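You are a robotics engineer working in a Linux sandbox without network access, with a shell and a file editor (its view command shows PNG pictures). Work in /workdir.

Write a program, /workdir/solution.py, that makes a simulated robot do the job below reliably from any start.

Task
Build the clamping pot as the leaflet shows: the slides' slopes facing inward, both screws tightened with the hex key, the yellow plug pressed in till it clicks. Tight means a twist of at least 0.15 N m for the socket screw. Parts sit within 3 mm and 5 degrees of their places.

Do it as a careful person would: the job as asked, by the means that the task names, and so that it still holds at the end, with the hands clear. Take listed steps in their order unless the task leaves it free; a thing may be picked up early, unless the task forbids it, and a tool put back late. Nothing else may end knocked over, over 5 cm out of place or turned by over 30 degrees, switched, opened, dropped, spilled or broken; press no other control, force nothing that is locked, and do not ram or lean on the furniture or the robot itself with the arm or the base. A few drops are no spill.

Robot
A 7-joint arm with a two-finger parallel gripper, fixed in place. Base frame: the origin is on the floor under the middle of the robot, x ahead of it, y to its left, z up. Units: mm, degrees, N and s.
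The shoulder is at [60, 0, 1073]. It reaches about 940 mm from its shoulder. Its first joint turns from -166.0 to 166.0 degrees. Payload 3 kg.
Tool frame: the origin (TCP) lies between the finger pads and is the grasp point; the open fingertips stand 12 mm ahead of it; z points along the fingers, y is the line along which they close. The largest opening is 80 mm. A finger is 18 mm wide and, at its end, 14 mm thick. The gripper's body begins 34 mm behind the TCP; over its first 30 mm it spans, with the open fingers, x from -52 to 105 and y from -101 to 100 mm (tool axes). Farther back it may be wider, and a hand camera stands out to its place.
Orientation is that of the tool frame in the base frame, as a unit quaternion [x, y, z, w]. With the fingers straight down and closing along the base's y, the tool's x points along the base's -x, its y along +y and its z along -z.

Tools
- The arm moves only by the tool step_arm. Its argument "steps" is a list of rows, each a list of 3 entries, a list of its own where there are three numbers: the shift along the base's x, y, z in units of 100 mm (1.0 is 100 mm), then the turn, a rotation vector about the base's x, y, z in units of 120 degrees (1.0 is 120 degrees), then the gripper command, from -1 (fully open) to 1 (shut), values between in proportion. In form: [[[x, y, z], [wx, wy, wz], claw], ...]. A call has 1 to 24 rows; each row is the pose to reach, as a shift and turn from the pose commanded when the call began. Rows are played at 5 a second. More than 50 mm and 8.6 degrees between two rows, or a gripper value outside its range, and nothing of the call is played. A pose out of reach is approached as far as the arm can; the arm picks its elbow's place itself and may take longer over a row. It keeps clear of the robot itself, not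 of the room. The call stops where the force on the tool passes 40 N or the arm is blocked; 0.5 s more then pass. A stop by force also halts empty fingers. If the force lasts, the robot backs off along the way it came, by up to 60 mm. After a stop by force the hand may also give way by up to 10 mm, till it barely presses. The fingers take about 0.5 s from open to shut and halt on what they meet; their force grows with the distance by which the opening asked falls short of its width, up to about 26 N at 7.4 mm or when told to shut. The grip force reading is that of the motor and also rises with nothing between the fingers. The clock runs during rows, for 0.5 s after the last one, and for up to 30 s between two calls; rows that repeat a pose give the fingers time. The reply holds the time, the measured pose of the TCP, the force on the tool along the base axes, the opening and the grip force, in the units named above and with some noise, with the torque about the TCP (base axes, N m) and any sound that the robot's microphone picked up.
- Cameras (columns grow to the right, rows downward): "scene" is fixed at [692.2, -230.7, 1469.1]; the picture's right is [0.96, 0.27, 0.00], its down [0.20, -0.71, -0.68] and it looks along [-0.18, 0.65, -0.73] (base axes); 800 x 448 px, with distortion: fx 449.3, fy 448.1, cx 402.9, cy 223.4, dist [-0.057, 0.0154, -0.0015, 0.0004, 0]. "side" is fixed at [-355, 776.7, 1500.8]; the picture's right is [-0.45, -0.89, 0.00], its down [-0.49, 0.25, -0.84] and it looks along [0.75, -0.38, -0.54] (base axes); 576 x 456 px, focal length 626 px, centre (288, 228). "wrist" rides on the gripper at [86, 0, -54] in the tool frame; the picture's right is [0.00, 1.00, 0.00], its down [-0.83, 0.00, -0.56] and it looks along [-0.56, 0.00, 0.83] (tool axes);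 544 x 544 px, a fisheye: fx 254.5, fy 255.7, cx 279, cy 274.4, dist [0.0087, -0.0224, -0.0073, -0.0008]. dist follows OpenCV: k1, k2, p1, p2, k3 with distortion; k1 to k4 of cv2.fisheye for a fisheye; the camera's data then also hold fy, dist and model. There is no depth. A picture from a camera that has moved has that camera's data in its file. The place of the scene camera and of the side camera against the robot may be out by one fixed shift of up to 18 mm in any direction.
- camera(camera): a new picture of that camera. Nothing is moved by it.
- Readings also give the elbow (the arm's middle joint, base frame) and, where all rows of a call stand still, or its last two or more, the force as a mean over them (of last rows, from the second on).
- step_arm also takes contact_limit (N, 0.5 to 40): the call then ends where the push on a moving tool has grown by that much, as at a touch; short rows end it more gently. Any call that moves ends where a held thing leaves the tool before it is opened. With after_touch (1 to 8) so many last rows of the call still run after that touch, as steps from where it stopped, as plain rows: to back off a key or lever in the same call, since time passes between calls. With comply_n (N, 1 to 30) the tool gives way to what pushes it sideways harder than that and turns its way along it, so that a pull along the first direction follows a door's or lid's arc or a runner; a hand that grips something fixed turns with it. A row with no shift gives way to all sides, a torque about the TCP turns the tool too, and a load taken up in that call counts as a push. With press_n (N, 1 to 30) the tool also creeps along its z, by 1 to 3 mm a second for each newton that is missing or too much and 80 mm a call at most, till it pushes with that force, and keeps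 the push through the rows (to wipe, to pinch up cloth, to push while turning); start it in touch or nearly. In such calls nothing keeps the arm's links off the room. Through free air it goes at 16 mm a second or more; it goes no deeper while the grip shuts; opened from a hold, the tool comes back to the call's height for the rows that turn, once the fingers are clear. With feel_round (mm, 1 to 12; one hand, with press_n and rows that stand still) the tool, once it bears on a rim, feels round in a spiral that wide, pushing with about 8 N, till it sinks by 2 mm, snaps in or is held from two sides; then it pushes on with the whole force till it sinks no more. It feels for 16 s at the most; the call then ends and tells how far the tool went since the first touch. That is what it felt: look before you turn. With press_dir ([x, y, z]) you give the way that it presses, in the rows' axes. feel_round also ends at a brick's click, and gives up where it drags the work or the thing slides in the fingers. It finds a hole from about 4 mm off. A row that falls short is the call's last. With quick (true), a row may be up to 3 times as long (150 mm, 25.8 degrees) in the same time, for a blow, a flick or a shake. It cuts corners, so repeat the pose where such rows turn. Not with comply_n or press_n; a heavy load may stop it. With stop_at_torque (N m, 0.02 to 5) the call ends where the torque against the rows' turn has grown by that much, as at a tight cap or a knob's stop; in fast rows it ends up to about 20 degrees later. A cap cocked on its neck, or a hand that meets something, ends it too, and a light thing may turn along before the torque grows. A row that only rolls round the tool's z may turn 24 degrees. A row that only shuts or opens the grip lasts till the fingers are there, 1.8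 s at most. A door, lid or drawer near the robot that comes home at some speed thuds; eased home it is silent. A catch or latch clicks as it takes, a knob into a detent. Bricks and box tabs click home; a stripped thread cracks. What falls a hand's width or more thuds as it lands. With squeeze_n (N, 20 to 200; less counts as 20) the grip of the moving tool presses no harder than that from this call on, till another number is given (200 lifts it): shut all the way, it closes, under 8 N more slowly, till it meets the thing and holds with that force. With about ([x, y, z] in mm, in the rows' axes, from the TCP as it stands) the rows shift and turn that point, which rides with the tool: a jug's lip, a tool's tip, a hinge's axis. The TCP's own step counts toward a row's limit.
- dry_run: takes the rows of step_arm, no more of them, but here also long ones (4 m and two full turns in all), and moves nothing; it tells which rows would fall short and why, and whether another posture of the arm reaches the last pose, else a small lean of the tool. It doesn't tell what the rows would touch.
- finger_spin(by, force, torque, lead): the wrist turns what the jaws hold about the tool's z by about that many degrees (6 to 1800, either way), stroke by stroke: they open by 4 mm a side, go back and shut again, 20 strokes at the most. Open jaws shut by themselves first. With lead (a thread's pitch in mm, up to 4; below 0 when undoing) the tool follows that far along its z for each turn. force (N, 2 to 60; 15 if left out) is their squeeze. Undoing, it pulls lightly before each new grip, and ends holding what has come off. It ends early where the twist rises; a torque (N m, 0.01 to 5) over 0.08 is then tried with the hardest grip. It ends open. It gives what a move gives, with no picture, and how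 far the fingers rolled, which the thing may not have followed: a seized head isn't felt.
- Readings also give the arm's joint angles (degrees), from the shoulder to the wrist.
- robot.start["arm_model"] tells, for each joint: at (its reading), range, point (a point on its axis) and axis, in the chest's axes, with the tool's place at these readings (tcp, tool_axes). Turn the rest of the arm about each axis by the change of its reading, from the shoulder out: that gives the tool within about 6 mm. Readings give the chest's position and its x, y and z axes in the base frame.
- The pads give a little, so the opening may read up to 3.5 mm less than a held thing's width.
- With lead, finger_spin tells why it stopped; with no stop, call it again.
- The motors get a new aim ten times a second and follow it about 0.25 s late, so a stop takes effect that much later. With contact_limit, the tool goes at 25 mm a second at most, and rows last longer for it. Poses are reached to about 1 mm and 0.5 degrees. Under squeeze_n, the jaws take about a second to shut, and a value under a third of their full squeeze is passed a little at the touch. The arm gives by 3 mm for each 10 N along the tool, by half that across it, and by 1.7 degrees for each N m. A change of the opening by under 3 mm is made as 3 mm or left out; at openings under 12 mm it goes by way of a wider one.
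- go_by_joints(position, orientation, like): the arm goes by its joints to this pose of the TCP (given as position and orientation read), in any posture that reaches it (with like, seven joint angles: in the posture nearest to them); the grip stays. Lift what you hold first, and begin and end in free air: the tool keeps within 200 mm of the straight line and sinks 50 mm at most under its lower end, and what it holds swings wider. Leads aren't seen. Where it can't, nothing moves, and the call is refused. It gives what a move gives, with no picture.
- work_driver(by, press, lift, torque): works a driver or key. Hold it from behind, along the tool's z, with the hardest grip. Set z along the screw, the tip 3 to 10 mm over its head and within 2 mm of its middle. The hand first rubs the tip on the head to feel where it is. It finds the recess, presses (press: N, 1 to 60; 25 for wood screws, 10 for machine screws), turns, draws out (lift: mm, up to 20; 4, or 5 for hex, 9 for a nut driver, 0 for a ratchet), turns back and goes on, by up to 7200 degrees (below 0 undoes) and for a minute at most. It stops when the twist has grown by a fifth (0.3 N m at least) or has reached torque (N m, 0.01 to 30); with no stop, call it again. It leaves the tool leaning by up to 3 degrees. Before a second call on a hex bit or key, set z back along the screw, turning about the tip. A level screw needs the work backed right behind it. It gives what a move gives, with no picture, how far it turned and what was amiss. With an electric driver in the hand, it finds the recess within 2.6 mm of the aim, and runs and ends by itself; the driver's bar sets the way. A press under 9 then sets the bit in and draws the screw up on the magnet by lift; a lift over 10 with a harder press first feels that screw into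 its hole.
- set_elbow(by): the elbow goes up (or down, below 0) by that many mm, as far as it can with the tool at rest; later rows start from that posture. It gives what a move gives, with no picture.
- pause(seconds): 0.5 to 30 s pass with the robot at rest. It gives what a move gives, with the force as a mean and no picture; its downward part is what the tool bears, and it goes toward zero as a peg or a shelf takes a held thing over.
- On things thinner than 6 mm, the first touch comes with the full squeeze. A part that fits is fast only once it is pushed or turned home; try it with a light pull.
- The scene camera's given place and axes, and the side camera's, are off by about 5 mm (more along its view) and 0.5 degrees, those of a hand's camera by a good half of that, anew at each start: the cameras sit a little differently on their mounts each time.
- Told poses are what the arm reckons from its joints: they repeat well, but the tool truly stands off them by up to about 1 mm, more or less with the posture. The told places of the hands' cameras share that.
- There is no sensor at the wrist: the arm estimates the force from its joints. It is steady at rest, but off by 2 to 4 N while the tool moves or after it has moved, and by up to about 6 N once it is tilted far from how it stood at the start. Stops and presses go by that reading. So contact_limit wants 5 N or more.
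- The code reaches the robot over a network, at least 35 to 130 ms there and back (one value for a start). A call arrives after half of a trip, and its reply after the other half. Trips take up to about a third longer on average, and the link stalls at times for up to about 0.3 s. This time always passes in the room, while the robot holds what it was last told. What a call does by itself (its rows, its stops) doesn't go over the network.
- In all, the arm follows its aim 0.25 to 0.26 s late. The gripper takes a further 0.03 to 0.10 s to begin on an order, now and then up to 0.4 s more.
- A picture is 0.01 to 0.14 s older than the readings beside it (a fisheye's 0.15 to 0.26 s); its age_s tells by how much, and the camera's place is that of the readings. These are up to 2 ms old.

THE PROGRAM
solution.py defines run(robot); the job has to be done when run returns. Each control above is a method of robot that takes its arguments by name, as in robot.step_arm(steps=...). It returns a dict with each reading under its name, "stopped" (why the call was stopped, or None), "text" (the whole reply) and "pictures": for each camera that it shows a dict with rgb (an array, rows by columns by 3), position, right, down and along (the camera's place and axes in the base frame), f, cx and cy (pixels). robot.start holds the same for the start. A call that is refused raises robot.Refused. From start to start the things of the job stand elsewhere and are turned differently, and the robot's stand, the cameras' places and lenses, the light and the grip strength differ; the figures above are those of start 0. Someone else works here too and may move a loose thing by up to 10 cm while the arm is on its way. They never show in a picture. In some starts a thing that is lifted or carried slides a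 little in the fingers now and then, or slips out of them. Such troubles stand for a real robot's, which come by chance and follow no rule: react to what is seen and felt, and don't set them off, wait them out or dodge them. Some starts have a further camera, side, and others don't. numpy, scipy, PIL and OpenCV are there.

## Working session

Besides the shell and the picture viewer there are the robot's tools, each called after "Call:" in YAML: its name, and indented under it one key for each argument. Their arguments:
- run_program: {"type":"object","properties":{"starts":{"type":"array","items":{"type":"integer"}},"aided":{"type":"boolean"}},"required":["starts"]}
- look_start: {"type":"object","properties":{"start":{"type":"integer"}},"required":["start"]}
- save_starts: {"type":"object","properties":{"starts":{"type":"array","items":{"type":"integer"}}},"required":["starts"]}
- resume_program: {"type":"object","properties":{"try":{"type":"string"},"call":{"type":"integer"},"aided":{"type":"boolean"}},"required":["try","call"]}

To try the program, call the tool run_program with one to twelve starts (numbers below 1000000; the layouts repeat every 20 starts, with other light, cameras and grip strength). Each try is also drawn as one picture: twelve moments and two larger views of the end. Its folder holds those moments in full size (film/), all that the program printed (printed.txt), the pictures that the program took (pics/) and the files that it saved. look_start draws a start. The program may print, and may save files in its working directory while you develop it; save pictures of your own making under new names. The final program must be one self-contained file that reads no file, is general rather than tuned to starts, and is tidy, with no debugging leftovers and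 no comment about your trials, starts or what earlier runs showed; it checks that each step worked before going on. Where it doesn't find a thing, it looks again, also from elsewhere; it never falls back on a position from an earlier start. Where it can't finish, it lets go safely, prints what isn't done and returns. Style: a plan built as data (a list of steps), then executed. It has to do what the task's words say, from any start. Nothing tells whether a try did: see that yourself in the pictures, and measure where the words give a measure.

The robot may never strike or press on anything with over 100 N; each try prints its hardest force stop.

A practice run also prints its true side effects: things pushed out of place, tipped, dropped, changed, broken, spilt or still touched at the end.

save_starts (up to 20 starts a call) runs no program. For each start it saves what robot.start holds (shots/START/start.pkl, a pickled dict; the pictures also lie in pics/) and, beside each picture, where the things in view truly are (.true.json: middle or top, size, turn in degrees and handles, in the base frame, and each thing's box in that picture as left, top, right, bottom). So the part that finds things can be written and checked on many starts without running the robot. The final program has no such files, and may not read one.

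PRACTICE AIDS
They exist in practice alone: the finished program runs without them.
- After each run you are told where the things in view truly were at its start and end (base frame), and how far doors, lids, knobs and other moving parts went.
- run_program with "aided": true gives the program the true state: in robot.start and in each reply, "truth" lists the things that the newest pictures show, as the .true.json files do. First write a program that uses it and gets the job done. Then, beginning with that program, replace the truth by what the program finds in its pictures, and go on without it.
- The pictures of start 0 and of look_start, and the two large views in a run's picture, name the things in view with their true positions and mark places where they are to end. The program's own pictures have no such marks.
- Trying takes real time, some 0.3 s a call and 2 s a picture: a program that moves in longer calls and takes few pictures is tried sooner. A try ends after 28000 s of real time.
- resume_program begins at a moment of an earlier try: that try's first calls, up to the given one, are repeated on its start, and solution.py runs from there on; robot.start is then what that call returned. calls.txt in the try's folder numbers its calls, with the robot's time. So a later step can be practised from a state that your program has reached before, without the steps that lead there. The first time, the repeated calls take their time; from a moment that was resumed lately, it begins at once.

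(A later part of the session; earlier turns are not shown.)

```bash
cd /workdir && cat src/50_find.py src/60_reach.py
```

```text
# ---------------------------------------------------------------- finding the kit

def disc(radius):
    size = int(np.ceil(radius))
    kernel = (np.hypot(*np.mgrid[-size:size + 1, -size:size + 1]) <= radius).astype(np.float32)
    return kernel / kernel.sum()


def spot(image, inner, outer):
    """How much more of the image lies within inner cells of each cell than in the ring out to outer."""
    within, all_of = (cv2.filter2D(image.astype(np.float32), -1, disc(r)) for r in (inner, outer))
    return within - (all_of * outer ** 2 - within * inner ** 2) / (outer ** 2 - inner ** 2)


def kit_guesses(views):
    """Places to look for the housing: it stands between the blue cover and the red springs."""
    points = grid(np.array([0, 0, BENCH_GUESS + 30]), 1000, 4)
    guesses = []
    for view in views:
        shown = view.within(view.project(points), 1)
        blue, red = (view.sample(view.mask(colour), points) * shown for colour in ("blue", "red"))
        round_blue = spot(blue, 16.5, 25)
        springs = cv2.filter2D(np.minimum(np.maximum(spot(red, 2.5, 6), 0), red), -1, disc(24))
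        for index in peaks(round_blue, 0.4, 20)[:3]:
            apart = np.linalg.norm(points - points[index], axis=-1)
            beside = springs * (apart > 280) * (apart < 480)
            middle = points[beside >= 0.9 * beside.max()].mean(0) if beside.max() > 0.005 else points[index]
            guesses.append((round_blue[index] + min(20 * beside.max(), 0.5), (points[index] + middle) / 2))
    return [place for _, place in sorted(guesses, key=lambda guess: -guess[0])]


def ring_pairs(view, centre, reach):
    """Poses of the things that have two green rings on a diagonal, as the housing and the cover do."""
    points = grid(centre, reach, 1.0)
    green = view.sample(view.mask("green"), points) * view.within(view.project(points))
    score = spot(green, 8.5, 14)
    rings = [(score[index], points[index]) for index in peaks(score, 0.04, 10)[:12]]
    pairs = [(min(s, t), upright((a + b) / 2, heading(b - a) - 45)) for (s, a), (t, b) in itertools.combinations(rings, 2)
             if abs(np.linalg.norm(b - a) / np.hypot(2 * HOLE, 2 * HOLE) - 1) < 0.15]
    return [pose for _, pose in sorted(pairs, key=lambda pair: -pair[0])]


def find_housing(view, centre, reach, yaw=None):
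    """The housing's pose from one view; of its two like headings, the one nearer to yaw."""
    for pose in ring_pairs(view, centre, reach):
        if view.sample(view.mask("blue"), carry(pose, ring(50, 24))).mean() < 0.2:
            if yaw is not None and abs(wrap(heading(pose[:, 0]) - yaw)) > 90:
                pose = pose @ upright((0, 0, 0), 180)
            pose, agree = fit(HOUSING, pose, [view], [5, 5, 15, 0.3, 0.3, 4], (8, 6, 4, 3, 2, 1.5))
            if agree > 0.5:
                return pose
    return None


def votes(views, points, measure, things=(), near=np.inf, doubt=0.3):
    """The mean of measure(view, points) at each point of a grid, over the views that show that point.

    With more doubt, it takes more and nearer views to come up to that mean.
    """
    total, count = np.zeros((2, *points.shape[:2]), np.float32)
    coarse = points[1::3, 1::3]
    for view in views:
        distance = np.linalg.norm(coarse - view.eye, axis=-1)
        weight = 300 ** 2 / (distance ** 2 + 150 ** 2) * (distance < near)
        weight[weight > 0] *= view.shows(coarse[weight > 0], things, -1)
        weight = cv2.resize(weight, points.shape[1::-1])
        if weight.any():
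            total[weight > 0] += weight[weight > 0] * measure(view, points[weight > 0])
            count += weight
    return total / (count + doubt)


def colour_at(colour):
    return lambda view, points: view.sample(view.mask(colour), points)


def find_slab(kind, views, housing, known):
    """The pose of the tray or the mat, by the colour just inside its rim against that just outside."""
    half, height = kind.shape.solids[0].corners[:, :2].max(0), -kind.shape.corners[:, 2].min()
    points = grid(housing[:3, 3] + Z * (height - HOUSING_HEIGHT), 520, 4)
    seen = votes(views, points, colour_at(kind.colour), known)
    seen *= heights(known, points * (1, 1, 0)) == 0
    guesses = []
    for yaw in range(0, 180, 5):
        outside = (abs(grid(np.zeros(3), 180, 4) @ turn(Z * yaw))[..., :2] - half).max(-1)
        inner, outer = (outside > -16) & (outside <= 0), (outside > 4) & (outside < 20)
        score = cv2.filter2D(seen, -1, (inner / inner.sum() - outer / outer.sum()).astype(np.float32))
        guesses.append((score.max(), upright(points.reshape(-1, 3)[score.argmax()], yaw)))
    score, pose = max(guesses, key=lambda guess: guess[0])
    fits = [fit(kind.shape, pose @ upright((0, 0, 0), flip), views, [6, 6, 1, 0.1, 0.1, 3], (7, 5, 3, 2), known)
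            for flip in (0, 180)]
    pose, agree = max(fits, key=lambda found: found[1])
    return Thing(kind, pose) if score > 0.3 and agree > 0.3 else None


def find_leaflet(views, housing):
    """The leaflet's pose, from the two blue pictures in its lowest row."""
    points = grid(housing[:3, 3] + Z * (LEAFLET_PICTURES[0][2] - HOUSING_HEIGHT), 440, 3)
    blue = votes(views, points, colour_at("blue"))
    score = spot(blue, 8, 16)
    found = []
    for first, second in itertools.permutations([points[index] for index in peaks(score, 0.15, 20)[:5]], 2):
        span = np.subtract(*LEAFLET_PICTURES[::-1])
        pose = upright(first, heading(second - first) - heading(span)) @ pose_of(-np.array(LEAFLET_PICTURES[0]))
        if abs(np.linalg.norm(second - first) - np.linalg.norm(span)) < 20 and carry(inverse(pose), housing[:3, 3])[1] < 0:
            found.append(fit(LEAFLET, pose, views, [8, 8, 0.5, 0.1, 0.1, 3], (10, 7, 4, 2)))
    pose, agree = max(found, key=lambda pair: pair[1], default=(None, 0))
    return Thing(KINDS["leaflet"], pose) if agree > 0.25 else None


def heights(things, points):
    """The height of the highest of the things over each point of a level grid at height 0; 0 where there is none."""
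    tops = np.zeros(points.shape[:2])
    for thing in things:
        for solid in thing.shape.solids:
            corners = carry(thing.pose, solid.corners)
            columns, rows = (slice(*np.searchsorted(line, (ends.min(), ends.max())))
                             for line, ends in ((points[0, :, 0], corners[:, 0]), (points[:, 0, 1], corners[:, 1])))
            if tops[rows, columns].size:
                tops[rows, columns] = np.maximum(tops[rows, columns], solid.tops(thing.pose, points[rows, columns]))
    return tops


# ---------------------------------------------------------------- finding the parts

SURE, LIKELY, POSSIBLE = 0.64, 0.45, 0.3        # how well a part matches the pictures
FLAT, LEANING = (3, 3, 0.2, 0.7, 0.7, 10), (3, 3, 3, 10, 10, 10)        # how far the pose of a part may be out


def pin_at(view, points):
    """How well the sides and the rim of a pin that stood on each of the points would match the edges in the view."""
    grey = np.log(view.smooth().mean(2) + 12)
    slopes = np.dstack([cv2.Sobel(grey, -1, 1, 0), cv2.Sobel(grey, -1, 0, 1)]) / 0.2

    def edge(pixels, outward):
        slope, outward = np.mean([sample(slopes, at) for at in pixels], axis=0), unit(outward)
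        askew = slope[..., 0] * outward[..., 1] - slope[..., 1] * outward[..., 0]
        return np.clip(abs((slope * outward).sum(-1)) - abs(askew), -1, 1)

    across = unit(np.cross(points - view.eye, Z))
    foot, top = view.project(points), view.project(points + 30 * Z)
    side, back = (view.project(points + 30 * Z + way) - top for way in (across, np.cross(Z, across)))
    sides = [edge([foot + (top - foot) * share + way for share in (0.3, 0.5, 0.7, 0.85)], way) for way in (-3.8 * side, 3.8 * side)]
    rim = [edge([top + way], way) for way in (x * side + y * back for x, y, _ in ring(3.6, 8))]
    return np.min(sides, axis=0) + 2 * np.mean(rim, axis=0)


def streaks(shine, step, yaw):
    """How much each cell of a level grid looks like the middle of the streak of light on a pin that lies along yaw."""
    def mean_at(ahead, aside):
        cells = abs(grid(np.zeros(3), 30, step) @ turn(Z * yaw) - (ahead, aside, 0))
        kernel = (cells[..., 0] < 5) & (cells[..., 1] < 2.5)
        return cv2.filter2D(shine, -1, (kernel / kernel.sum()).astype(np.float32))

    around = [mean_at(*offset) for offset in ((-24, 0), (24, 0), (0, -9), (0, 9))]
    return np.min([mean_at(ahead, 0) for ahead in (-9, 0, 9)], axis=0) - np.max(around, axis=0)


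def pin_guesses(kind, views, points, free, step, things, square):
    """Places where a pin may stand or lie, each with its rest and heading; the likeliest of each sort first."""
    edges = votes(views, points + 22 * Z, lambda view, at: pin_at(view, at - 22 * Z), things, 280, 5)
    shine = votes(views, points + 6 * Z, colour_at("shiny"), things, 340)
    yaws = range(0, 180, 12)
    lying = np.array([streaks(shine, step, yaw) for yaw in yaws])
    yield [(points[index], [(-Z, square)]) for index in peaks((edges + spot(edges, 1, 4)) * free, 0.4, 12 / step)]
    yield [(points[index], [(X, yaws[lying[:, index[0], index[1]].argmax()])]) for index in peaks(lying.max(0) * free, 0.2, 12 / step)]


def colour_guesses(kind, views, points, free, step, things, square):
    """Places where there is a spot of the kind's colour, the likeliest first, each with all rests and headings."""
    flat = kind.resting(kind.rests[0][0])
    seen = votes(views, points + Z * carry(flat, kind.middle)[2], colour_at(kind.colour), things, 340)
    size = np.sqrt(np.prod(np.ptp(carry(flat, kind.painted.corners), axis=0)[:2])) / 2
    ways = [(down, square + yaw) for down, period in kind.rests for yaw in np.arange(0, period or 1, kind.grain)]
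    score = spot(seen, size / step, (1.3 * size + 6) / step)
    yield [(points[index], ways) for index in peaks(score * free, 0.1, 0.8 * kind.radius / step)]


def guesses(kind, views, centre, reach, supports, others):
    """Groups of poses that a part of that kind may have, each with the shifts by which they may be out."""
    trays = [thing.pose for thing in supports if thing.kind.name == "tray"]
    nests, square = [tray @ nest for tray in trays for nest in kind.nests], sum(heading(tray[:, 0]) for tray in trays)
    for place, poses in itertools.groupby(nests, key=lambda pose: tuple(pose[:2, 3].round())):
        if np.abs(place - centre[:2]).max() < reach:
            yield list(poses), np.zeros((1, 3))
    step = 4 if kind.radius > 22 else 2 if kind.colour else 1.5
    points = grid(np.r_[centre[:2], 0], reach, step)
    crowd, points[..., 2] = heights(others, points), heights(supports, points)
    search = colour_guesses if kind.colour else pin_guesses
    for ranking in search(kind, views, points, crowd <= points[..., 2], step, supports + others, square):
        for place, ways in ranking[:2 + min(int(reach / 40), 2 * kind.count + 2)]:
            for height in np.unique(heights(supports, grid(place * (1, 1, 0), 7, 7)).round(1)):
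                yield [kind.resting(down, np.r_[place[:2], height], yaw) for down, yaw in ways], grid(np.zeros(3), 10, 1.25).reshape(-1, 3)


def fill(kind, poses, shifts, view, cells=40):
    """For each pose and shift, how much more of the kind's colour lies inside the outline than just outside."""
    middle = carry(poses[0], kind.middle)
    centre = view.project(middle)
    outlines = [view.project(np.array([carry(pose, solid.corners) for pose in poses])) - centre for solid in kind.painted.solids]
    cell = max(abs(pixels).max() for pixels in outlines) / (cells / 2 - 4)
    kernels = []
    for index in range(len(poses)):
        inside = np.zeros((cells, cells), np.uint8)
        for pixels in outlines:
            cv2.fillConvexPoly(inside, cv2.convexHull(((pixels[index] / cell + cells / 2) * 16).astype(np.int32)), 1, shift=4)
        outside = cv2.dilate(inside, np.ones((5, 5))) - inside
        kernels.append((inside / inside.sum() - outside / outside.sum()).ravel())
    window = (np.dstack(np.mgrid[:cells, :cells][::-1]).reshape(-1, 2) - cells / 2) * cell
    scores = kernels @ sample(view.mask(kind.colour), view.project(middle + shifts) + window[:, None])
    if len(kind.greens):
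        marks = view.project(np.array([carry(pose, kind.greens) for pose in poses])[:, :, None] + shifts)
        scores += (sample(view.mask("green"), marks) - sample(view.mask(kind.colour), marks) + 1).mean(1)
    return scores


def contrast(kind, pose, views, things):
    """How much more of the kind's colour lies just inside the outline than just outside, where that shows."""
    steps = [np.zeros(1)]
    for view in views:
        points, pixels, _, normals = outline(view, kind.painted, pose, things, True)
        steps.append(sample(view.mask(kind.colour), pixels - 2.5 * normals) - sample(view.mask(kind.colour), pixels + 2.5 * normals))
    return max(np.concatenate(steps).mean(), 0)


def best_views(views, point, things, near):
    """The nearest views that show the point, from different directions."""
    chosen = []
    for view in sorted(views, key=lambda view: np.linalg.norm(view.eye - point)):
        if len(chosen) < 4 and np.linalg.norm(view.eye - point) < near and view.shows(point + ring(3, 4), things, -1).all() \
                and all(angle_between(view.eye - point, other.eye - point) > 10 for other in chosen):
            chosen.append(view)
    return chosen


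def settle(kind, pose, views, things, spread=FLAT):
    """The part that is near that pose, with a score from 0 to 1 for how well it matches the views."""
    if kind.colour:
        pose, agree = fit(kind.painted, pose, views, spread, (7, 4, 2.5), things, kind.colour)
    if kind.crisp:
        pose, agree = fit(kind.shape, pose, views, spread, (3.5, 2, 1.5), things)
    return Thing(kind, pose, agree * (np.sqrt(contrast(kind, pose, views, things)) if kind.colour else 1))


def best_of(things):
    return max(things, key=lambda thing: thing.score)


def shortlist(kind, poses, shifts, views, things, most=10):
    """Of these poses, each with the best of the shifts, those that suit the colours best; with a score, and the views to use."""
    middle = carry(poses[0], kind.middle)
    views = best_views(views, middle + Z * 0.3 * np.ptp(kind.painted.corners @ poses[0][2, :3]), things, 250 + 6 * kind.radius)
    if len(views) < 2 or not kind.colour:
        return float(len(views) > 1), poses[:most], views
    scores, chosen = np.mean([fill(kind, poses, shifts, view) for view in views], axis=0), []
    for index in np.argsort(-scores.max(1)):
        if len(chosen) < min(most, 2 + len(poses) // 24) and scores[index].max() >= scores.max() - 0.2 * abs(scores.max()) \
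                and all(np.linalg.norm(change_between(poses[index], other)[3:]) > 1.6 * kind.grain for other in chosen):
            chosen.append(shifted(poses[index], shifts[scores[index].argmax()]))
    return scores.max() + (len(shifts) == 1), chosen, views


def overlap(thing, other):
    """Whether the two would fill the same space."""
    return any((solid.gaps(carry(inverse(a.pose), b.middle)) < 2).all()
               for a, b in ((thing, other), (other, thing)) for solid in a.shape.solids)


def alike(thing, other, shift, angle):
    """Whether two parts of one kind lie in the same place and the same way, to within that shift and angle."""
    kind = thing.kind
    axes = [2] if len(kind.twins) > 2 else [0, 2]
    turned = min(max(angle_between((thing.pose @ twin)[:3, axis], other.pose[:3, axis]) for axis in axes) for twin in kind.twins)
    return np.linalg.norm(thing.middle - other.middle) < shift and turned < angle


def detect(kind, views, centre, reach, supports, others):
    """What may be parts of that kind within reach of the centre, the surest first."""
    found, things = [], supports + others
    lists = [shortlist(kind, *guess, views, things) for guess in guesses(kind, views, centre, reach, supports, others)]
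    for promise, poses, seen_in in sorted(lists, key=lambda entry: -entry[0]):
        sure = [thing for thing in found if thing.score > SURE]
        if promise > 0.2 and len(sure) < kind.count and not any(overlap(Thing(kind, poses[0]), thing) for thing in sure):
            part = best_of(settle(kind, pose, seen_in, things) for pose in poses)
            floats = part.corners[:, 2].min() > heights(supports, grid(part.middle * (1, 1, 0), 3, 3)).max() + 3
            found.append(replace(part, score=part.score * (0.7 if floats else 1)))
    parts = []
    for thing in sorted(found, key=lambda thing: -thing.score):
        if thing.score > 0.12 and not any(overlap(thing, other) for other in others + parts):
            parts.append(thing)
    return parts


@functools.lru_cache(maxsize=None)
def attitudes(kind):
    """Rotations that are spread evenly over the ways in which a part can lie or lean."""
    step = np.clip(kind.grain, 12, 20)
    axes = [level(137.5 * i) * np.sqrt(1 - z * z) + Z * z for i, z in enumerate(np.linspace(-1, 1, int(41253 / step ** 2)))]
    rotations = [swing(Z, axis) @ turn(Z * spin) for axis in axes for spin in np.arange(0, 360 / len(kind.twins) - 4, step)]
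    downs = np.array([twin[:3, :3] @ unit(down) for down, _ in kind.rests for twin in kind.twins])
    return [rotation for rotation in rotations if (downs @ -rotation[2]).max() > 0.7]


def tumbles(part, views, things):
    """Poses near the part's place, at any height and slant, from which it is worth fitting its shape."""
    def at(middle, rotations):
        return [pose_of(middle - rotation @ kind.middle, rotation) for rotation in rotations]

    kind = part.kind
    if not kind.colour:
        tilts = [turn(unit(np.cross(part.pose[:3, 2], Z)) * tilt) @ part.pose[:3, :3] for tilt in (0, -20, 20)]
        return [pose for up in (0, 4, 8, 12) for pose in at(part.middle + up * Z, tilts)]
    rotations, near = attitudes(kind), np.array([-1, 0, 1]) * kind.radius / 10
    wide = box(*[np.linspace(-10, 10, 9)] * 2, np.linspace(-8, 20, 10)) * max(1, kind.radius / 30)
    rough = shortlist(kind, at(part.middle, rotations[::1 + len(rotations) // 120]), wide, views, things)[1][0]
    return shortlist(kind, at(carry(rough, kind.middle), rotations), box(near, near, near), views, things)[1]


def examine(part, views, things):
    """The part as close views show it: as it was thought to lie, unless another pose suits them better."""
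    def shown(thing):
        return sum(len(outline(view, kind.shape, thing.pose, things, False)[0]) for view in views) + 1

    def merit(thing):
        return thing.score * np.sqrt(min(1, shown(thing) / shown(part)))

    kind = part.kind
    poses = [part.pose, *(tumbles(part, views, things) if part.score < 0.55 else ())]
    rival = max((settle(kind, pose, views, things, LEANING) for pose in poses), key=merit)
    rival = settle(kind, rival.pose, views, things, LEANING)
    return rival if merit(rival) > part.score + 0.08 and not alike(rival, part, 2, 5) else part


# ---------------------------------------------------------------- planning moves and views

BULK_MARGIN = 4.0       # the hand's body is less well known than the fingers


def hand_clearance(room, pose, sweep, opening, enough):
    """The least gap, up to enough, that the hand leaves on its way from the pose by sweep."""
    enough = room.clearance(hand(opening), pose, sweep, enough)
    toward = pose[:3, :3].T @ (SHOULDER - pose[:3, 3])
    for shape, at in ((BULK, pose), (WRIST, pose @ upright((0, 0, 0), heading(toward)))):
        if enough > 0:
            enough = room.clearance(shape, at, sweep, enough + BULK_MARGIN) - BULK_MARGIN
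    return enough


def route(room, start, goal, opening, load, lowest):
    """Poses that lead up, across and down to the goal, as low as is safe. The load is a thing in the tool's axes."""
    def clear(pose, after):
        sweep = after[:3, 3] - pose[:3, 3]
        return hand_clearance(room, pose, sweep, opening, 14) >= 14 and (
            load is None or room.clearance(load.shape, pose @ load.pose, sweep, 14) >= 14)

    for height in max(lowest, min(start[2, 3], goal[2, 3])) + np.arange(0, 200, 15):
        corners = [shifted(pose, Z * max(0, height - pose[2, 3])) for pose in (start, goal)]
        path = corners[:1] + between(*corners)
        if all(map(clear, path, path[1:] + path[-1:])):
            break
    return [*corners, goal]


def view_poses(arm, room, targets, distance):
    """Free and reachable tool poses that have one of the targets in the middle of the picture."""
    poses = [arm.pose_to_see(target, heading(target - SHOULDER) + yaw, tilt, distance)
             for target in targets for yaw in range(-90, 181, 45) for tilt in (-15, 0, 20)]
    return [pose for pose in poses if strain(pose) < -8 and hand_clearance(room, pose, 150 * Z, 80, 15) >= 15]


def choose_views(earlier, candidates, spots, things, times, near, least):
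    """Of the candidate views, the few with which each spot is seen that many times, from near and from different sides."""
    def sight(view):
        rays = view.eye - spots
        return view.shows(spots, things, -1) * ramp(np.linalg.norm(rays, axis=1), 1.15 * near, near), unit(rays)

    def take(index):
        seen[:] += worth[index]
        worth[:] = np.minimum(worth, np.where(worth[index] > 0, np.linalg.norm(rays - rays[index], axis=2) / 0.6, 1))

    if not candidates:
        return []
    worth, rays = map(np.array, zip(*map(sight, earlier + candidates)))
    seen, chosen = np.zeros(len(spots)), []
    for first in range(len(earlier)):
        take(first)
    while True:
        gains = (np.exp(-seen) * np.minimum(worth, np.maximum(times - seen, 0))).sum(1)
        if gains.max() < least:
            return chosen
        take(gains.argmax())
        chosen.append((earlier + candidates)[gains.argmax()])
```

```bash
cd /workdir && cat src/65_grasp.py src/70_bench.py
```

```text
# ---------------------------------------------------------------- planning how to take and put a part

MOST_LEAN = 57.0
GAPS = ((12.0, 0.0), (6.0, 0.5))        # by how much the fingers open wider than the part, and the cost of that
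SQUARE = [(0, 0)]                       # by how much the fingers come askew: about the vertical, and about the level
ROLLED = [(0, roll) for roll in (0, -7, 7, -14, 14)]
ASKEW = [(yaw, roll) for yaw in (0, -8, 8, -16, 16) for _, roll in ROLLED]
CROSSWISE = [(side * yaw, 0) for yaw in (24, 32, 40, 48) for side in (-1, 1)]
RELEASE = 6.0
ELBOW_ROOM = Shape().body(drum(35, 3, 30))
MARGINS = ((1, 0.6, np.inf), (2, 0.6, 1.0), (2, 2.0, 0.25), (4, 0.6, 0.5), (7, 0.6, 0.2))      # sideways, upward, cost if less
LOW_CORNERS = np.vstack([box((97,), (-16, 16), (-46,)), box((-52,), (-22, 22), (-49,)), box((-21, 21), (-102, 102), (-34,))])


@functools.lru_cache(maxsize=None)
def fingertips(opening):
    ends = box(np.linspace(-9, 9, 5), (0, 4.7, 9.3, 14), (12,))
    sides = box((-9, 9), (0, 7, 14), (7, 2, -4))
    return np.vstack([(np.vstack([ends, sides]) + Y * opening / 2) * (1, side, 1) for side in (1, -1)])


def hand_points(opening):
    """The fingertips, and points on the rest of the hand that a long part could meet."""
    fingers = box((-10.5, 10.5), (-opening / 2 - 3, opening / 2 + 3), (-12, -20, -28))
    palm = np.vstack([box(np.linspace(-21, 21, 7), (0,), (-34,)), box((-21, 21), (0,), (-42, -50)), box((-32, -42, -52), (0,), (-49,))])
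    return np.vstack([fingertips(opening), fingers, palm])


@dataclass(eq=False)
class Hold:
    """The tool turned one way against a part, and the places where its centre may then be. All in the part's axes."""
    width: float
    rotation: np.ndarray
    places: np.ndarray
    costs: np.ndarray


@functools.lru_cache(maxsize=None)
def holds(kind):
    """A hold is the cheaper, the more of the part lies well inside the pads."""
    found, offsets = [], box(np.arange(-13.5, 14, 1.5), [0], np.arange(-24, 8.0))
    twins = np.array(kind.twins)[:, :3, :3]
    for pinch in kind.pinches:
        middle, choices = pinch.patch.mean(0), []
        for flip, pitch in itertools.product((0, 180), range(0, 360, 10)):
            rotation = swing(Y, pinch.axis) @ turn(Y * pitch) @ turn(Z * flip)
            if any(abs(twins @ rotation - earlier).max((1, 2)).min() < 0.04 for earlier, _, _ in choices):
                continue
            x, _, z = np.moveaxis((pinch.patch - middle) @ rotation - offsets[:, None], -1, 0)
            covered = (ramp(9 - abs(x), 0.5, 6) * ramp(12 - z, 0.3, 4) * ramp(z, -6, -3)).sum(1)
            choices.append((rotation, middle + offsets @ rotation.T, covered))
        best = max(covered.max() for *_, covered in choices)
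        for rotation, places, covered in choices:
            good = covered > 0.02 * best
            tips = places[good, None] + hand_points(pinch.width + 5) @ rotation.T
            good[good] = np.all([solid.gaps(tips).max(2).min(1) > 1.2 for solid in kind.shape.solids], axis=0)
            if good.any():
                off_centre = ((places[good] - middle) @ rotation[:, 0] / 12) ** 2
                found.append(Hold(pinch.width, rotation, places[good], 0.4 * (best / covered[good]) ** 0.8 + 0.3 * off_centre))
    return found


def suits(hold, pose, most_lean, most_roll=0.2):
    """Whether, with the part at that pose, the fingers close about level and point down enough."""
    _, closing, fingers = pose[2, :3] @ hold.rotation
    return abs(closing) < most_roll and -fingers > np.cos(np.radians(most_lean))


@dataclass(eq=False)
class Reach:
    """One end of a move: a hold on the part at some pose, with what each of the hold's places costs there."""
    hold: Hold
    pose: np.ndarray
    opening: float
    costs: np.ndarray
    spent: bool = False


@dataclass
class Move:
    tool: np.ndarray        # where the part is taken
    way: list               # the shifts that lead away from there
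    opening: float
    width: float
    held: np.ndarray        # the part's pose in the tool's axes
    goal: np.ndarray = None         # its pose as it is let go
    cost: float = 0.0
    settled: np.ndarray = None      # its pose after that, where it is only put down to be taken anew


class Planner:
    """Finds ways to carry a part among the other things."""

    def __init__(self, things):
        self.things, self.room, self.maps = things, Room(things), {}

    def ground(self, points):
        """Under each point, the heights that the fingers have to stay above, one for each of the margins."""
        centre = tuple((points.reshape(-1, 3)[0, :2] / 50).round() * 50)
        if centre not in self.maps:
            tops = heights(self.things, grid(np.r_[centre, 0], 150, 1.0)).astype(np.float32)
            self.maps[centre] = np.dstack([cv2.dilate(tops, (disc(side) > 0).astype(np.uint8)) + up for side, up, _ in MARGINS])
        cells = (points[..., :2] - centre + 150.5).astype(int).clip(0, 300)
        return self.maps[centre][cells[..., 1], cells[..., 0]]

    def reach(self, hold, pose, opening, extra=0.0, floor=0.0):
        """The hold on a part at that pose, in a list that is empty if the arm or the fingers can't get there."""
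        tool = pose @ pose_of(hold.places[hold.costs.argmin()], hold.rotation)
        if strain(tool) > 0:
            return []
        outposts = np.vstack([fingertips(opening) @ tool[:3, :3].T, LOW_CORNERS @ tool[:3, :3].T - Z * BULK_MARGIN])
        tips = carry(pose, hold.places)[:, None] + outposts
        costs = np.where((tips[..., 2:] < np.maximum(self.ground(tips), floor)).any(1), [cost for *_, cost in MARGINS], 0).sum(1)
        lean, yaw, bearing = lean_and_yaw(tool)
        costs += extra + lean @ lean / 30 ** 2 + ((yaw - bearing - 30) / 250) ** 2 + ramp(strain(tool), -25, 0)
        return [Reach(hold, pose, opening, costs)] if np.isfinite(costs).any() else []

    def takes(self, part, skews):
        """The ways to close the fingers on the part. Coming at it askew, they line it up as they close."""
        found, floor, most_roll = [], part.corners[:, 2].min() + part.kind.sill, 0.5 if skews in (ASKEW, CROSSWISE) else 0.2
        for hold, twin in itertools.product(holds(part.kind), part.kind.twins):
            pose = part.pose @ twin
            closing = pose[:3, :3] @ hold.rotation[:, 1]
            for (yaw, roll), (gap, extra) in itertools.product(skews, GAPS) if suits(hold, pose, MOST_LEAN, most_roll) else ():
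                skew = np.hypot(yaw, roll)
                turned = pose_of(part.middle, turn(Z * yaw + np.cross(closing, Z) * roll)) @ pose_of(-part.middle) @ pose
                cost = extra + skew / 10 + 5 * abs(closing[2])
                found += self.reach(hold, turned, hold.width + gap + max(0.25 * skew, 0.45 * abs(yaw) - 3), cost, floor)
        return found

    def way_out(self, part, tool, opening, straight=False):
        """Shifts by which the hand gets from the tool pose into the open with the part: straight up, or along the fingers."""
        rise = Z * (3 + max(0, self.ground(part.corners)[:, 3].max() - part.corners[:, 2].min()))
        for way in ([np.maximum(rise, 40 * Z)], [rise, rise - 55 * tool[:3, 2]])[:1 if straight else 2]:
            stops = [Z, *way, way[-1] + 120 * Z]
            if all(hand_clearance(self.room, shifted(tool, a), b - a, opening, 0.5) >= 0.5 for a, b in zip(stops, stops[1:])) \
                    and self.room.clearance(part.shape, shifted(part.pose, way[-1]), 120 * Z, 2) >= 2:
                return way
        return None

    def moves(self, kind, takes, goals, most_lean=MOST_LEAN):
        """The ways to bring a part to one of the goals with one hold, the best first."""
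        options = []
        for hold, group in itertools.groupby(takes, key=lambda take: take.hold):
            puts = [put for goal in goals if suits(hold, goal, most_lean) for put in self.reach(hold, goal, hold.width + RELEASE)]
            for take in group if puts else ():
                totals = hold.costs + take.costs + np.array([put.costs for put in puts])
                options += [(total[best], best, take, put) for put, total, best in zip(puts, totals, totals.argmin(1))]
        for cost, best, take, put in sorted(options, key=lambda option: option[0]):
            if cost < np.inf and not take.spent and not put.spent:
                grip = pose_of(take.hold.places[best], take.hold.rotation)
                if not (way := self.way_out(Thing(kind, take.pose), take.pose @ grip, take.opening)):
                    take.spent = True
                    continue
                put.spent = True
                if self.way_out(Thing(kind, put.pose), put.pose @ grip, put.opening, straight=True):
                    yield Move(take.pose @ grip, way, take.opening, take.hold.width, inverse(grip), put.pose, cost)

    def to_seats(self, part, seats, most_lean, skews):
        goals = [seat @ twin for seat in seats for twin in part.kind.twins]
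        return self.moves(part.kind, self.takes(part, skews), goals, most_lean)

    def to_rests(self, part, places, rests, skews):
        """Moves to one of the places, in each of the part's first so many rests."""
        kind, takes = part.kind, self.takes(part, skews) if rests else []
        for down, period in kind.rests[:rests]:
            flats = [kind.resting(down, place, yaw) for place in places for yaw in range(0, period or 1, 45)]
            flats = [flat for flat in flats if self.room.clearance(kind.shape, shifted(flat, 3 * Z), Z, 1) >= 1]
            goals = [(goal @ twin, flat) for flat in flats for goal in set_downs(kind, flat) for twin in kind.twins]
            for move in self.moves(kind, takes, [goal for goal, _ in goals]):
                yield replace(move, settled=next(flat for goal, flat in goals if goal is move.goal))

    def choices(self, part, seats, most_lean, places):
        """Moves to a seat, or else to a rest from which further holds get there; the plainest first."""
        def leads_on(move):
            after, key = Thing(part.kind, move.settled), move.settled.tobytes()
            if key not in known:
                known[key] = any(self.to_seats(after, seats, most_lean, SQUARE)) \
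                    or any(map(leads_on, self.to_rests(after, places, after.rest, SQUARE)))
            return known[key]

        known = {}
        yield from itertools.takewhile(lambda move: move.cost < 3, self.to_seats(part, seats, most_lean, SQUARE))
        yield from self.to_seats(part, seats, most_lean, ROLLED)
        for skews in (SQUARE, ASKEW, CROSSWISE):
            moves = self.to_rests(part, places, part.rest + 1, skews)
            yield from filter(leads_on, (move for move in moves if not alike(Thing(part.kind, move.settled), part, 15, 25)))
        yield from self.to_rests(part, places, part.rest, ASKEW)

    def free_places(self, housing):
        """Places on the bench beside the housing where a part can be put down, those nearest to the robot first."""
        places = [place for radius in (145, 175) for place in ring(radius, 16, housing[:3, 3] - Z * HOUSING_HEIGHT)
                  if self.room.clearance(ELBOW_ROOM, pose_of(place), Z, 1) >= 1]
        return sorted(places, key=lambda place: np.linalg.norm(place - SHOULDER) + 9 * np.linalg.norm(place - housing[:3, 3]))[:2]


def set_downs(kind, flat):
    """Poses from which a part that is let go settles in the flat one, rather than toppling the other way."""
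    def tipped(tip):
        part = Thing(kind, nudged(flat, np.r_[0, 0, 0, tip]))
        return Thing(kind, shifted(part.pose, Z * (Thing(kind, flat).corners[:, 2].min() + 1.5 - part.corners[:, 2].min())))

    axes = np.unique([flat[:3, :3] @ pinch.axis for pinch in kind.pinches], axis=0)
    tips = [axis * tip for axis in axes for tip in kind.tips if abs(axis[2]) < 0.1]
    return [tipped(0 * Z).pose] + [tipped(tip).pose for tip in tips if tipped(1.25 * tip).middle[2] > tipped(1.15 * tip).middle[2]]


# ---------------------------------------------------------------- the robot at the bench

TALL_PARTS, SMALL_PARTS = ["cover", "key", "plug", "bush"], ["slide", "spring", "screw", "pin"]


class Mishap(Exception):
    """Something went wrong that a new try may put right."""


class Trouble(Exception):
    """Something that the robot could not put right."""


class Bench:
    """What the robot knows of the bench, and how it gets to know it."""

    def __init__(self, robot):
        self.arm = Arm(robot)
        self.fixtures, self.loose, self.views = {}, [], []
        self.fitted = []        # the parts that are in the pot, in the housing's axes
        self.load = None        # the part in the fingers, in the tool's axes
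        self.known = False      # whether the list of loose parts is up to date
        self.searches = 0       # how many surveys there have been since a part was last taken
        self.letdowns = []      # parts that could not be taken where they seemed to be

    @property
    def housing(self):
        return self.fixtures["housing"].pose

    def count(self, kind):
        return sum(part.kind is kind for part in self.fitted)

    def built(self):
        return [Thing(part.kind, self.housing @ part.pose) for part in self.fitted]

    def supports(self):
        """The things that parts can lie on, and all else that stands on the bench."""
        things = self.things()
        supports = [thing for thing in things if thing.kind.name in ("bench", "housing", "tray", "mat", "cover")]
        return supports, [thing for thing in things if thing not in supports]

    def things(self, but=None):
        return [*self.fixtures.values(), *self.built(), *(thing for thing in self.loose if thing is not but)]

    def travel(self, goal, exactly=True):
        arm = self.arm
        arm.raise_elbow()
        path = route(Room(self.things()), arm.aim, goal, arm.opening, self.load, self.housing[2, 3] + 45)
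        if not arm.move(*path, step=30 if self.load else 45, settle=2) and (exactly or "out of reach" not in arm.text):
            self.known = False
            raise Mishap(arm.stopped or "the arm fell short")

    def look_from(self, poses):
        views = []
        self.arm.grip(80)
        while poses:
            poses = sorted(poses, key=lambda pose: len(between(self.arm.aim, pose)))
            self.travel(poses.pop(0), exactly=False)
            views.append(self.arm.look())
        return views

    def find_housing(self):
        """Looks where the first pictures suggest, and then all round the robot."""
        arm = self.arm
        places = kit_guesses([View(picture) for picture in arm.robot.start["pictures"].values()])[:4]
        looks = [(place, 300) for place in places] + [(level(angle) * 620, 400) for angle in range(120, -121, -30)]
        for place, distance in looks:
            place = np.r_[place[:2], BENCH_GUESS + HOUSING_HEIGHT]
            pose = arm.pose_to_see(place, heading(place - SHOULDER), 5, distance)
            if strain(pose) < 0:
                arm.move(shifted(pose, Z * max(0, arm.aim[2, 3] - pose[2, 3])), pose, settle=2)
                housing = find_housing(arm.look(), place, 330)
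                if housing is not None and self.calibrate(housing):
                    return
        raise Trouble("the housing was not found")

    def calibrate(self, housing):
        """Looks at the housing from all sides, which tells its place and the camera's."""
        arm, centre, views = self.arm, housing[:3, 3], []
        for yaw, tilt, distance in ((0, 0, 165), (-85, 5, 165), (-85, 30, 165), (0, -20, 200), (85, 5, 165), (85, 30, 165)):
            pose = arm.pose_to_see(centre, heading(centre - SHOULDER) + yaw, tilt, distance)
            if strain(pose) < 0:
                arm.move(pose, settle=2)
                views.append(arm.look())
        sightings = [(view, find_housing(view, centre, 80, heading(housing[:, 0]))) for view in views]
        sightings = [pair for pair in sightings if pair[1] is not None]
        if len(sightings) < 3:
            return False
        arm.mount, housing, _ = calibrate(*zip(*sightings), arm.mount)
        for view in views:
            view.pose = view.tool @ arm.mount
        self.views = views
        self.fixtures = {"bench": Thing(KINDS["bench"], shifted(housing, -Z * HOUSING_HEIGHT)),
                         "housing": Thing(KINDS["housing"], housing)}
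        return True

    def find_fixtures(self):
        fixtures = self.fixtures
        known = [fixtures["housing"]]
        leaflet = find_leaflet(self.views, self.housing) or fixtures.get("leaflet")
        known += [leaflet] if leaflet else []
        for thing in (leaflet, *(find_slab(KINDS[name], self.views, self.housing, known) for name in ("tray", "mat"))):
            if thing:
                fixtures[thing.kind.name] = thing
        if leaflet and "mat" in fixtures:
            mat = fixtures["mat"].pose[:3, 3] - Z * MAT_HEIGHT
            outward = leaflet.pose[:3, 0] * np.sign(leaflet.pose[:3, 0] @ (mat - self.housing[:3, 3]))
            fixtures["other job"] = Thing(KINDS["other job"], upright(mat + OWN_SPACE * outward, heading(outward)))

    def look_at(self, spots, targets, distance, earlier, times, least, subjects=()):
        """New pictures, till the spots have been seen that many times from about that distance."""
        poses = view_poses(self.arm, Room([*self.things(), *subjects]), targets, distance)
        hiders = [thing for thing in self.things() if thing not in subjects]
        chosen = choose_views(earlier, [self.arm.view_from(pose) for pose in poses], spots, hiders, times, 1.2 * distance, least)
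        return self.look_from([view.tool for view in chosen])

    def scan(self, margin, distance, times):
        """Takes pictures till the bench is well seen out to that far from the kit."""
        floor = self.housing[2, 3] - HOUSING_HEIGHT
        points = grid(self.housing[:3, 3] * (1, 1, 0), 600, 20)
        kit = [thing for name, thing in self.fixtures.items() if name in ("housing", "tray", "mat")]
        away = 20 * ndimage.distance_transform_edt(heights(kit, points) == 0)
        points[..., 2] = heights(list(self.fixtures.values()), points)
        wanted = (away <= margin + 70 * (3 - len(kit))) & (points[..., 2] < floor + 65) \
            & (np.linalg.norm(points[..., :2] - SHOULDER[:2], axis=2) < 900)
        targets = points[::4, ::4][wanted[::4, ::4]] * (1, 1, 0) + Z * floor
        self.views += self.look_at(points[wanted] + 6 * Z, targets, distance, self.views, times, 3.0)

    def look_closely(self, part):
        """Pictures of the part from near by, and from different sides."""
        radius = part.kind.radius
        spots = part.middle + ring(0.7 * radius, 6) + Z * 0.5 * (part.corners[:, 2].max() - part.middle[2])
        for distance in 110 + radius * np.array([1, 3, 6]):
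            views = self.look_at(spots, [part.middle], distance, [], 2.5, 0.3, [part])
            if len(views) > 1:
                break
        return views

    def confirm(self, part):
        """A part that is not on the list, as close pictures show it. If it is not there, its score tells so."""
        kind, views = part.kind, self.look_closely(part)
        if len(views) < 2:
            return replace(part, score=0)
        found = detect(kind, views, part.middle, 25 + kind.radius, *self.supports())
        return examine(best_of([*found[:1], settle(kind, part.pose, views, self.things())]), views, self.things())

    def doubt(self, part):
        return sum(other.kind is part.kind and np.linalg.norm(other.middle - part.middle) < 8 for other in self.letdowns)

    def take_stock(self, names, thorough):
        """Lists the loose parts of these kinds. If thorough, it takes a close look at those that are in doubt."""
        self.loose = [thing for thing in self.loose if thing.kind.name not in names]
        for kind in (KINDS[name] for name in names):
            missing, parts = kind.count - self.count(kind), []
            found = detect(kind, self.views, self.housing[:3, 3], 420, *self.supports()) if missing else []
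            for part in sorted(found, key=self.doubt)[:missing + 3]:
                if sum(other.score > min(LIKELY, 1.5 * part.score) for other in parts) < missing:
                    seen = self.confirm(part) if thorough and (part.score < LIKELY or self.doubt(part)) else part
                    if seen.score < POSSIBLE:
                        self.letdowns += [part] * thorough
                    elif not any(overlap(seen, other) for other in parts):
                        parts.append(seen)
            self.loose += sorted(parts, key=lambda part: 0.1 * self.doubt(part) - part.score)[:missing]

    def survey(self):
        """Finds the fixtures and all loose parts. After a fruitless time it looks farther, and from more sides."""
        if self.searches > 5:
            raise Trouble("a part is missing or out of reach")
        if self.fixtures:
            self.views = []
        else:
            self.find_housing()
            self.find_fixtures()
        self.scan(50, 260, 1)
        self.find_fixtures()
        if not all(name in self.fixtures for name in ("tray", "mat", "leaflet")):
            self.scan(120, 260, 2)
            self.find_fixtures()
        self.take_stock(TALL_PARTS, False)
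        self.scan(90 + 40 * self.searches, 190, 2.5 + 0.5 * min(self.searches, 2))
        self.find_fixtures()
        self.take_stock(TALL_PARTS + SMALL_PARTS, False)
        for name in TALL_PARTS + SMALL_PARTS:
            parts = [part for part in self.loose if part.kind.name == name and part.score > LIKELY and not self.doubt(part)]
            if len(parts) + self.count(KINDS[name]) < KINDS[name].count:
                self.take_stock([name], True)
        self.known, self.searches = True, self.searches + 1
```

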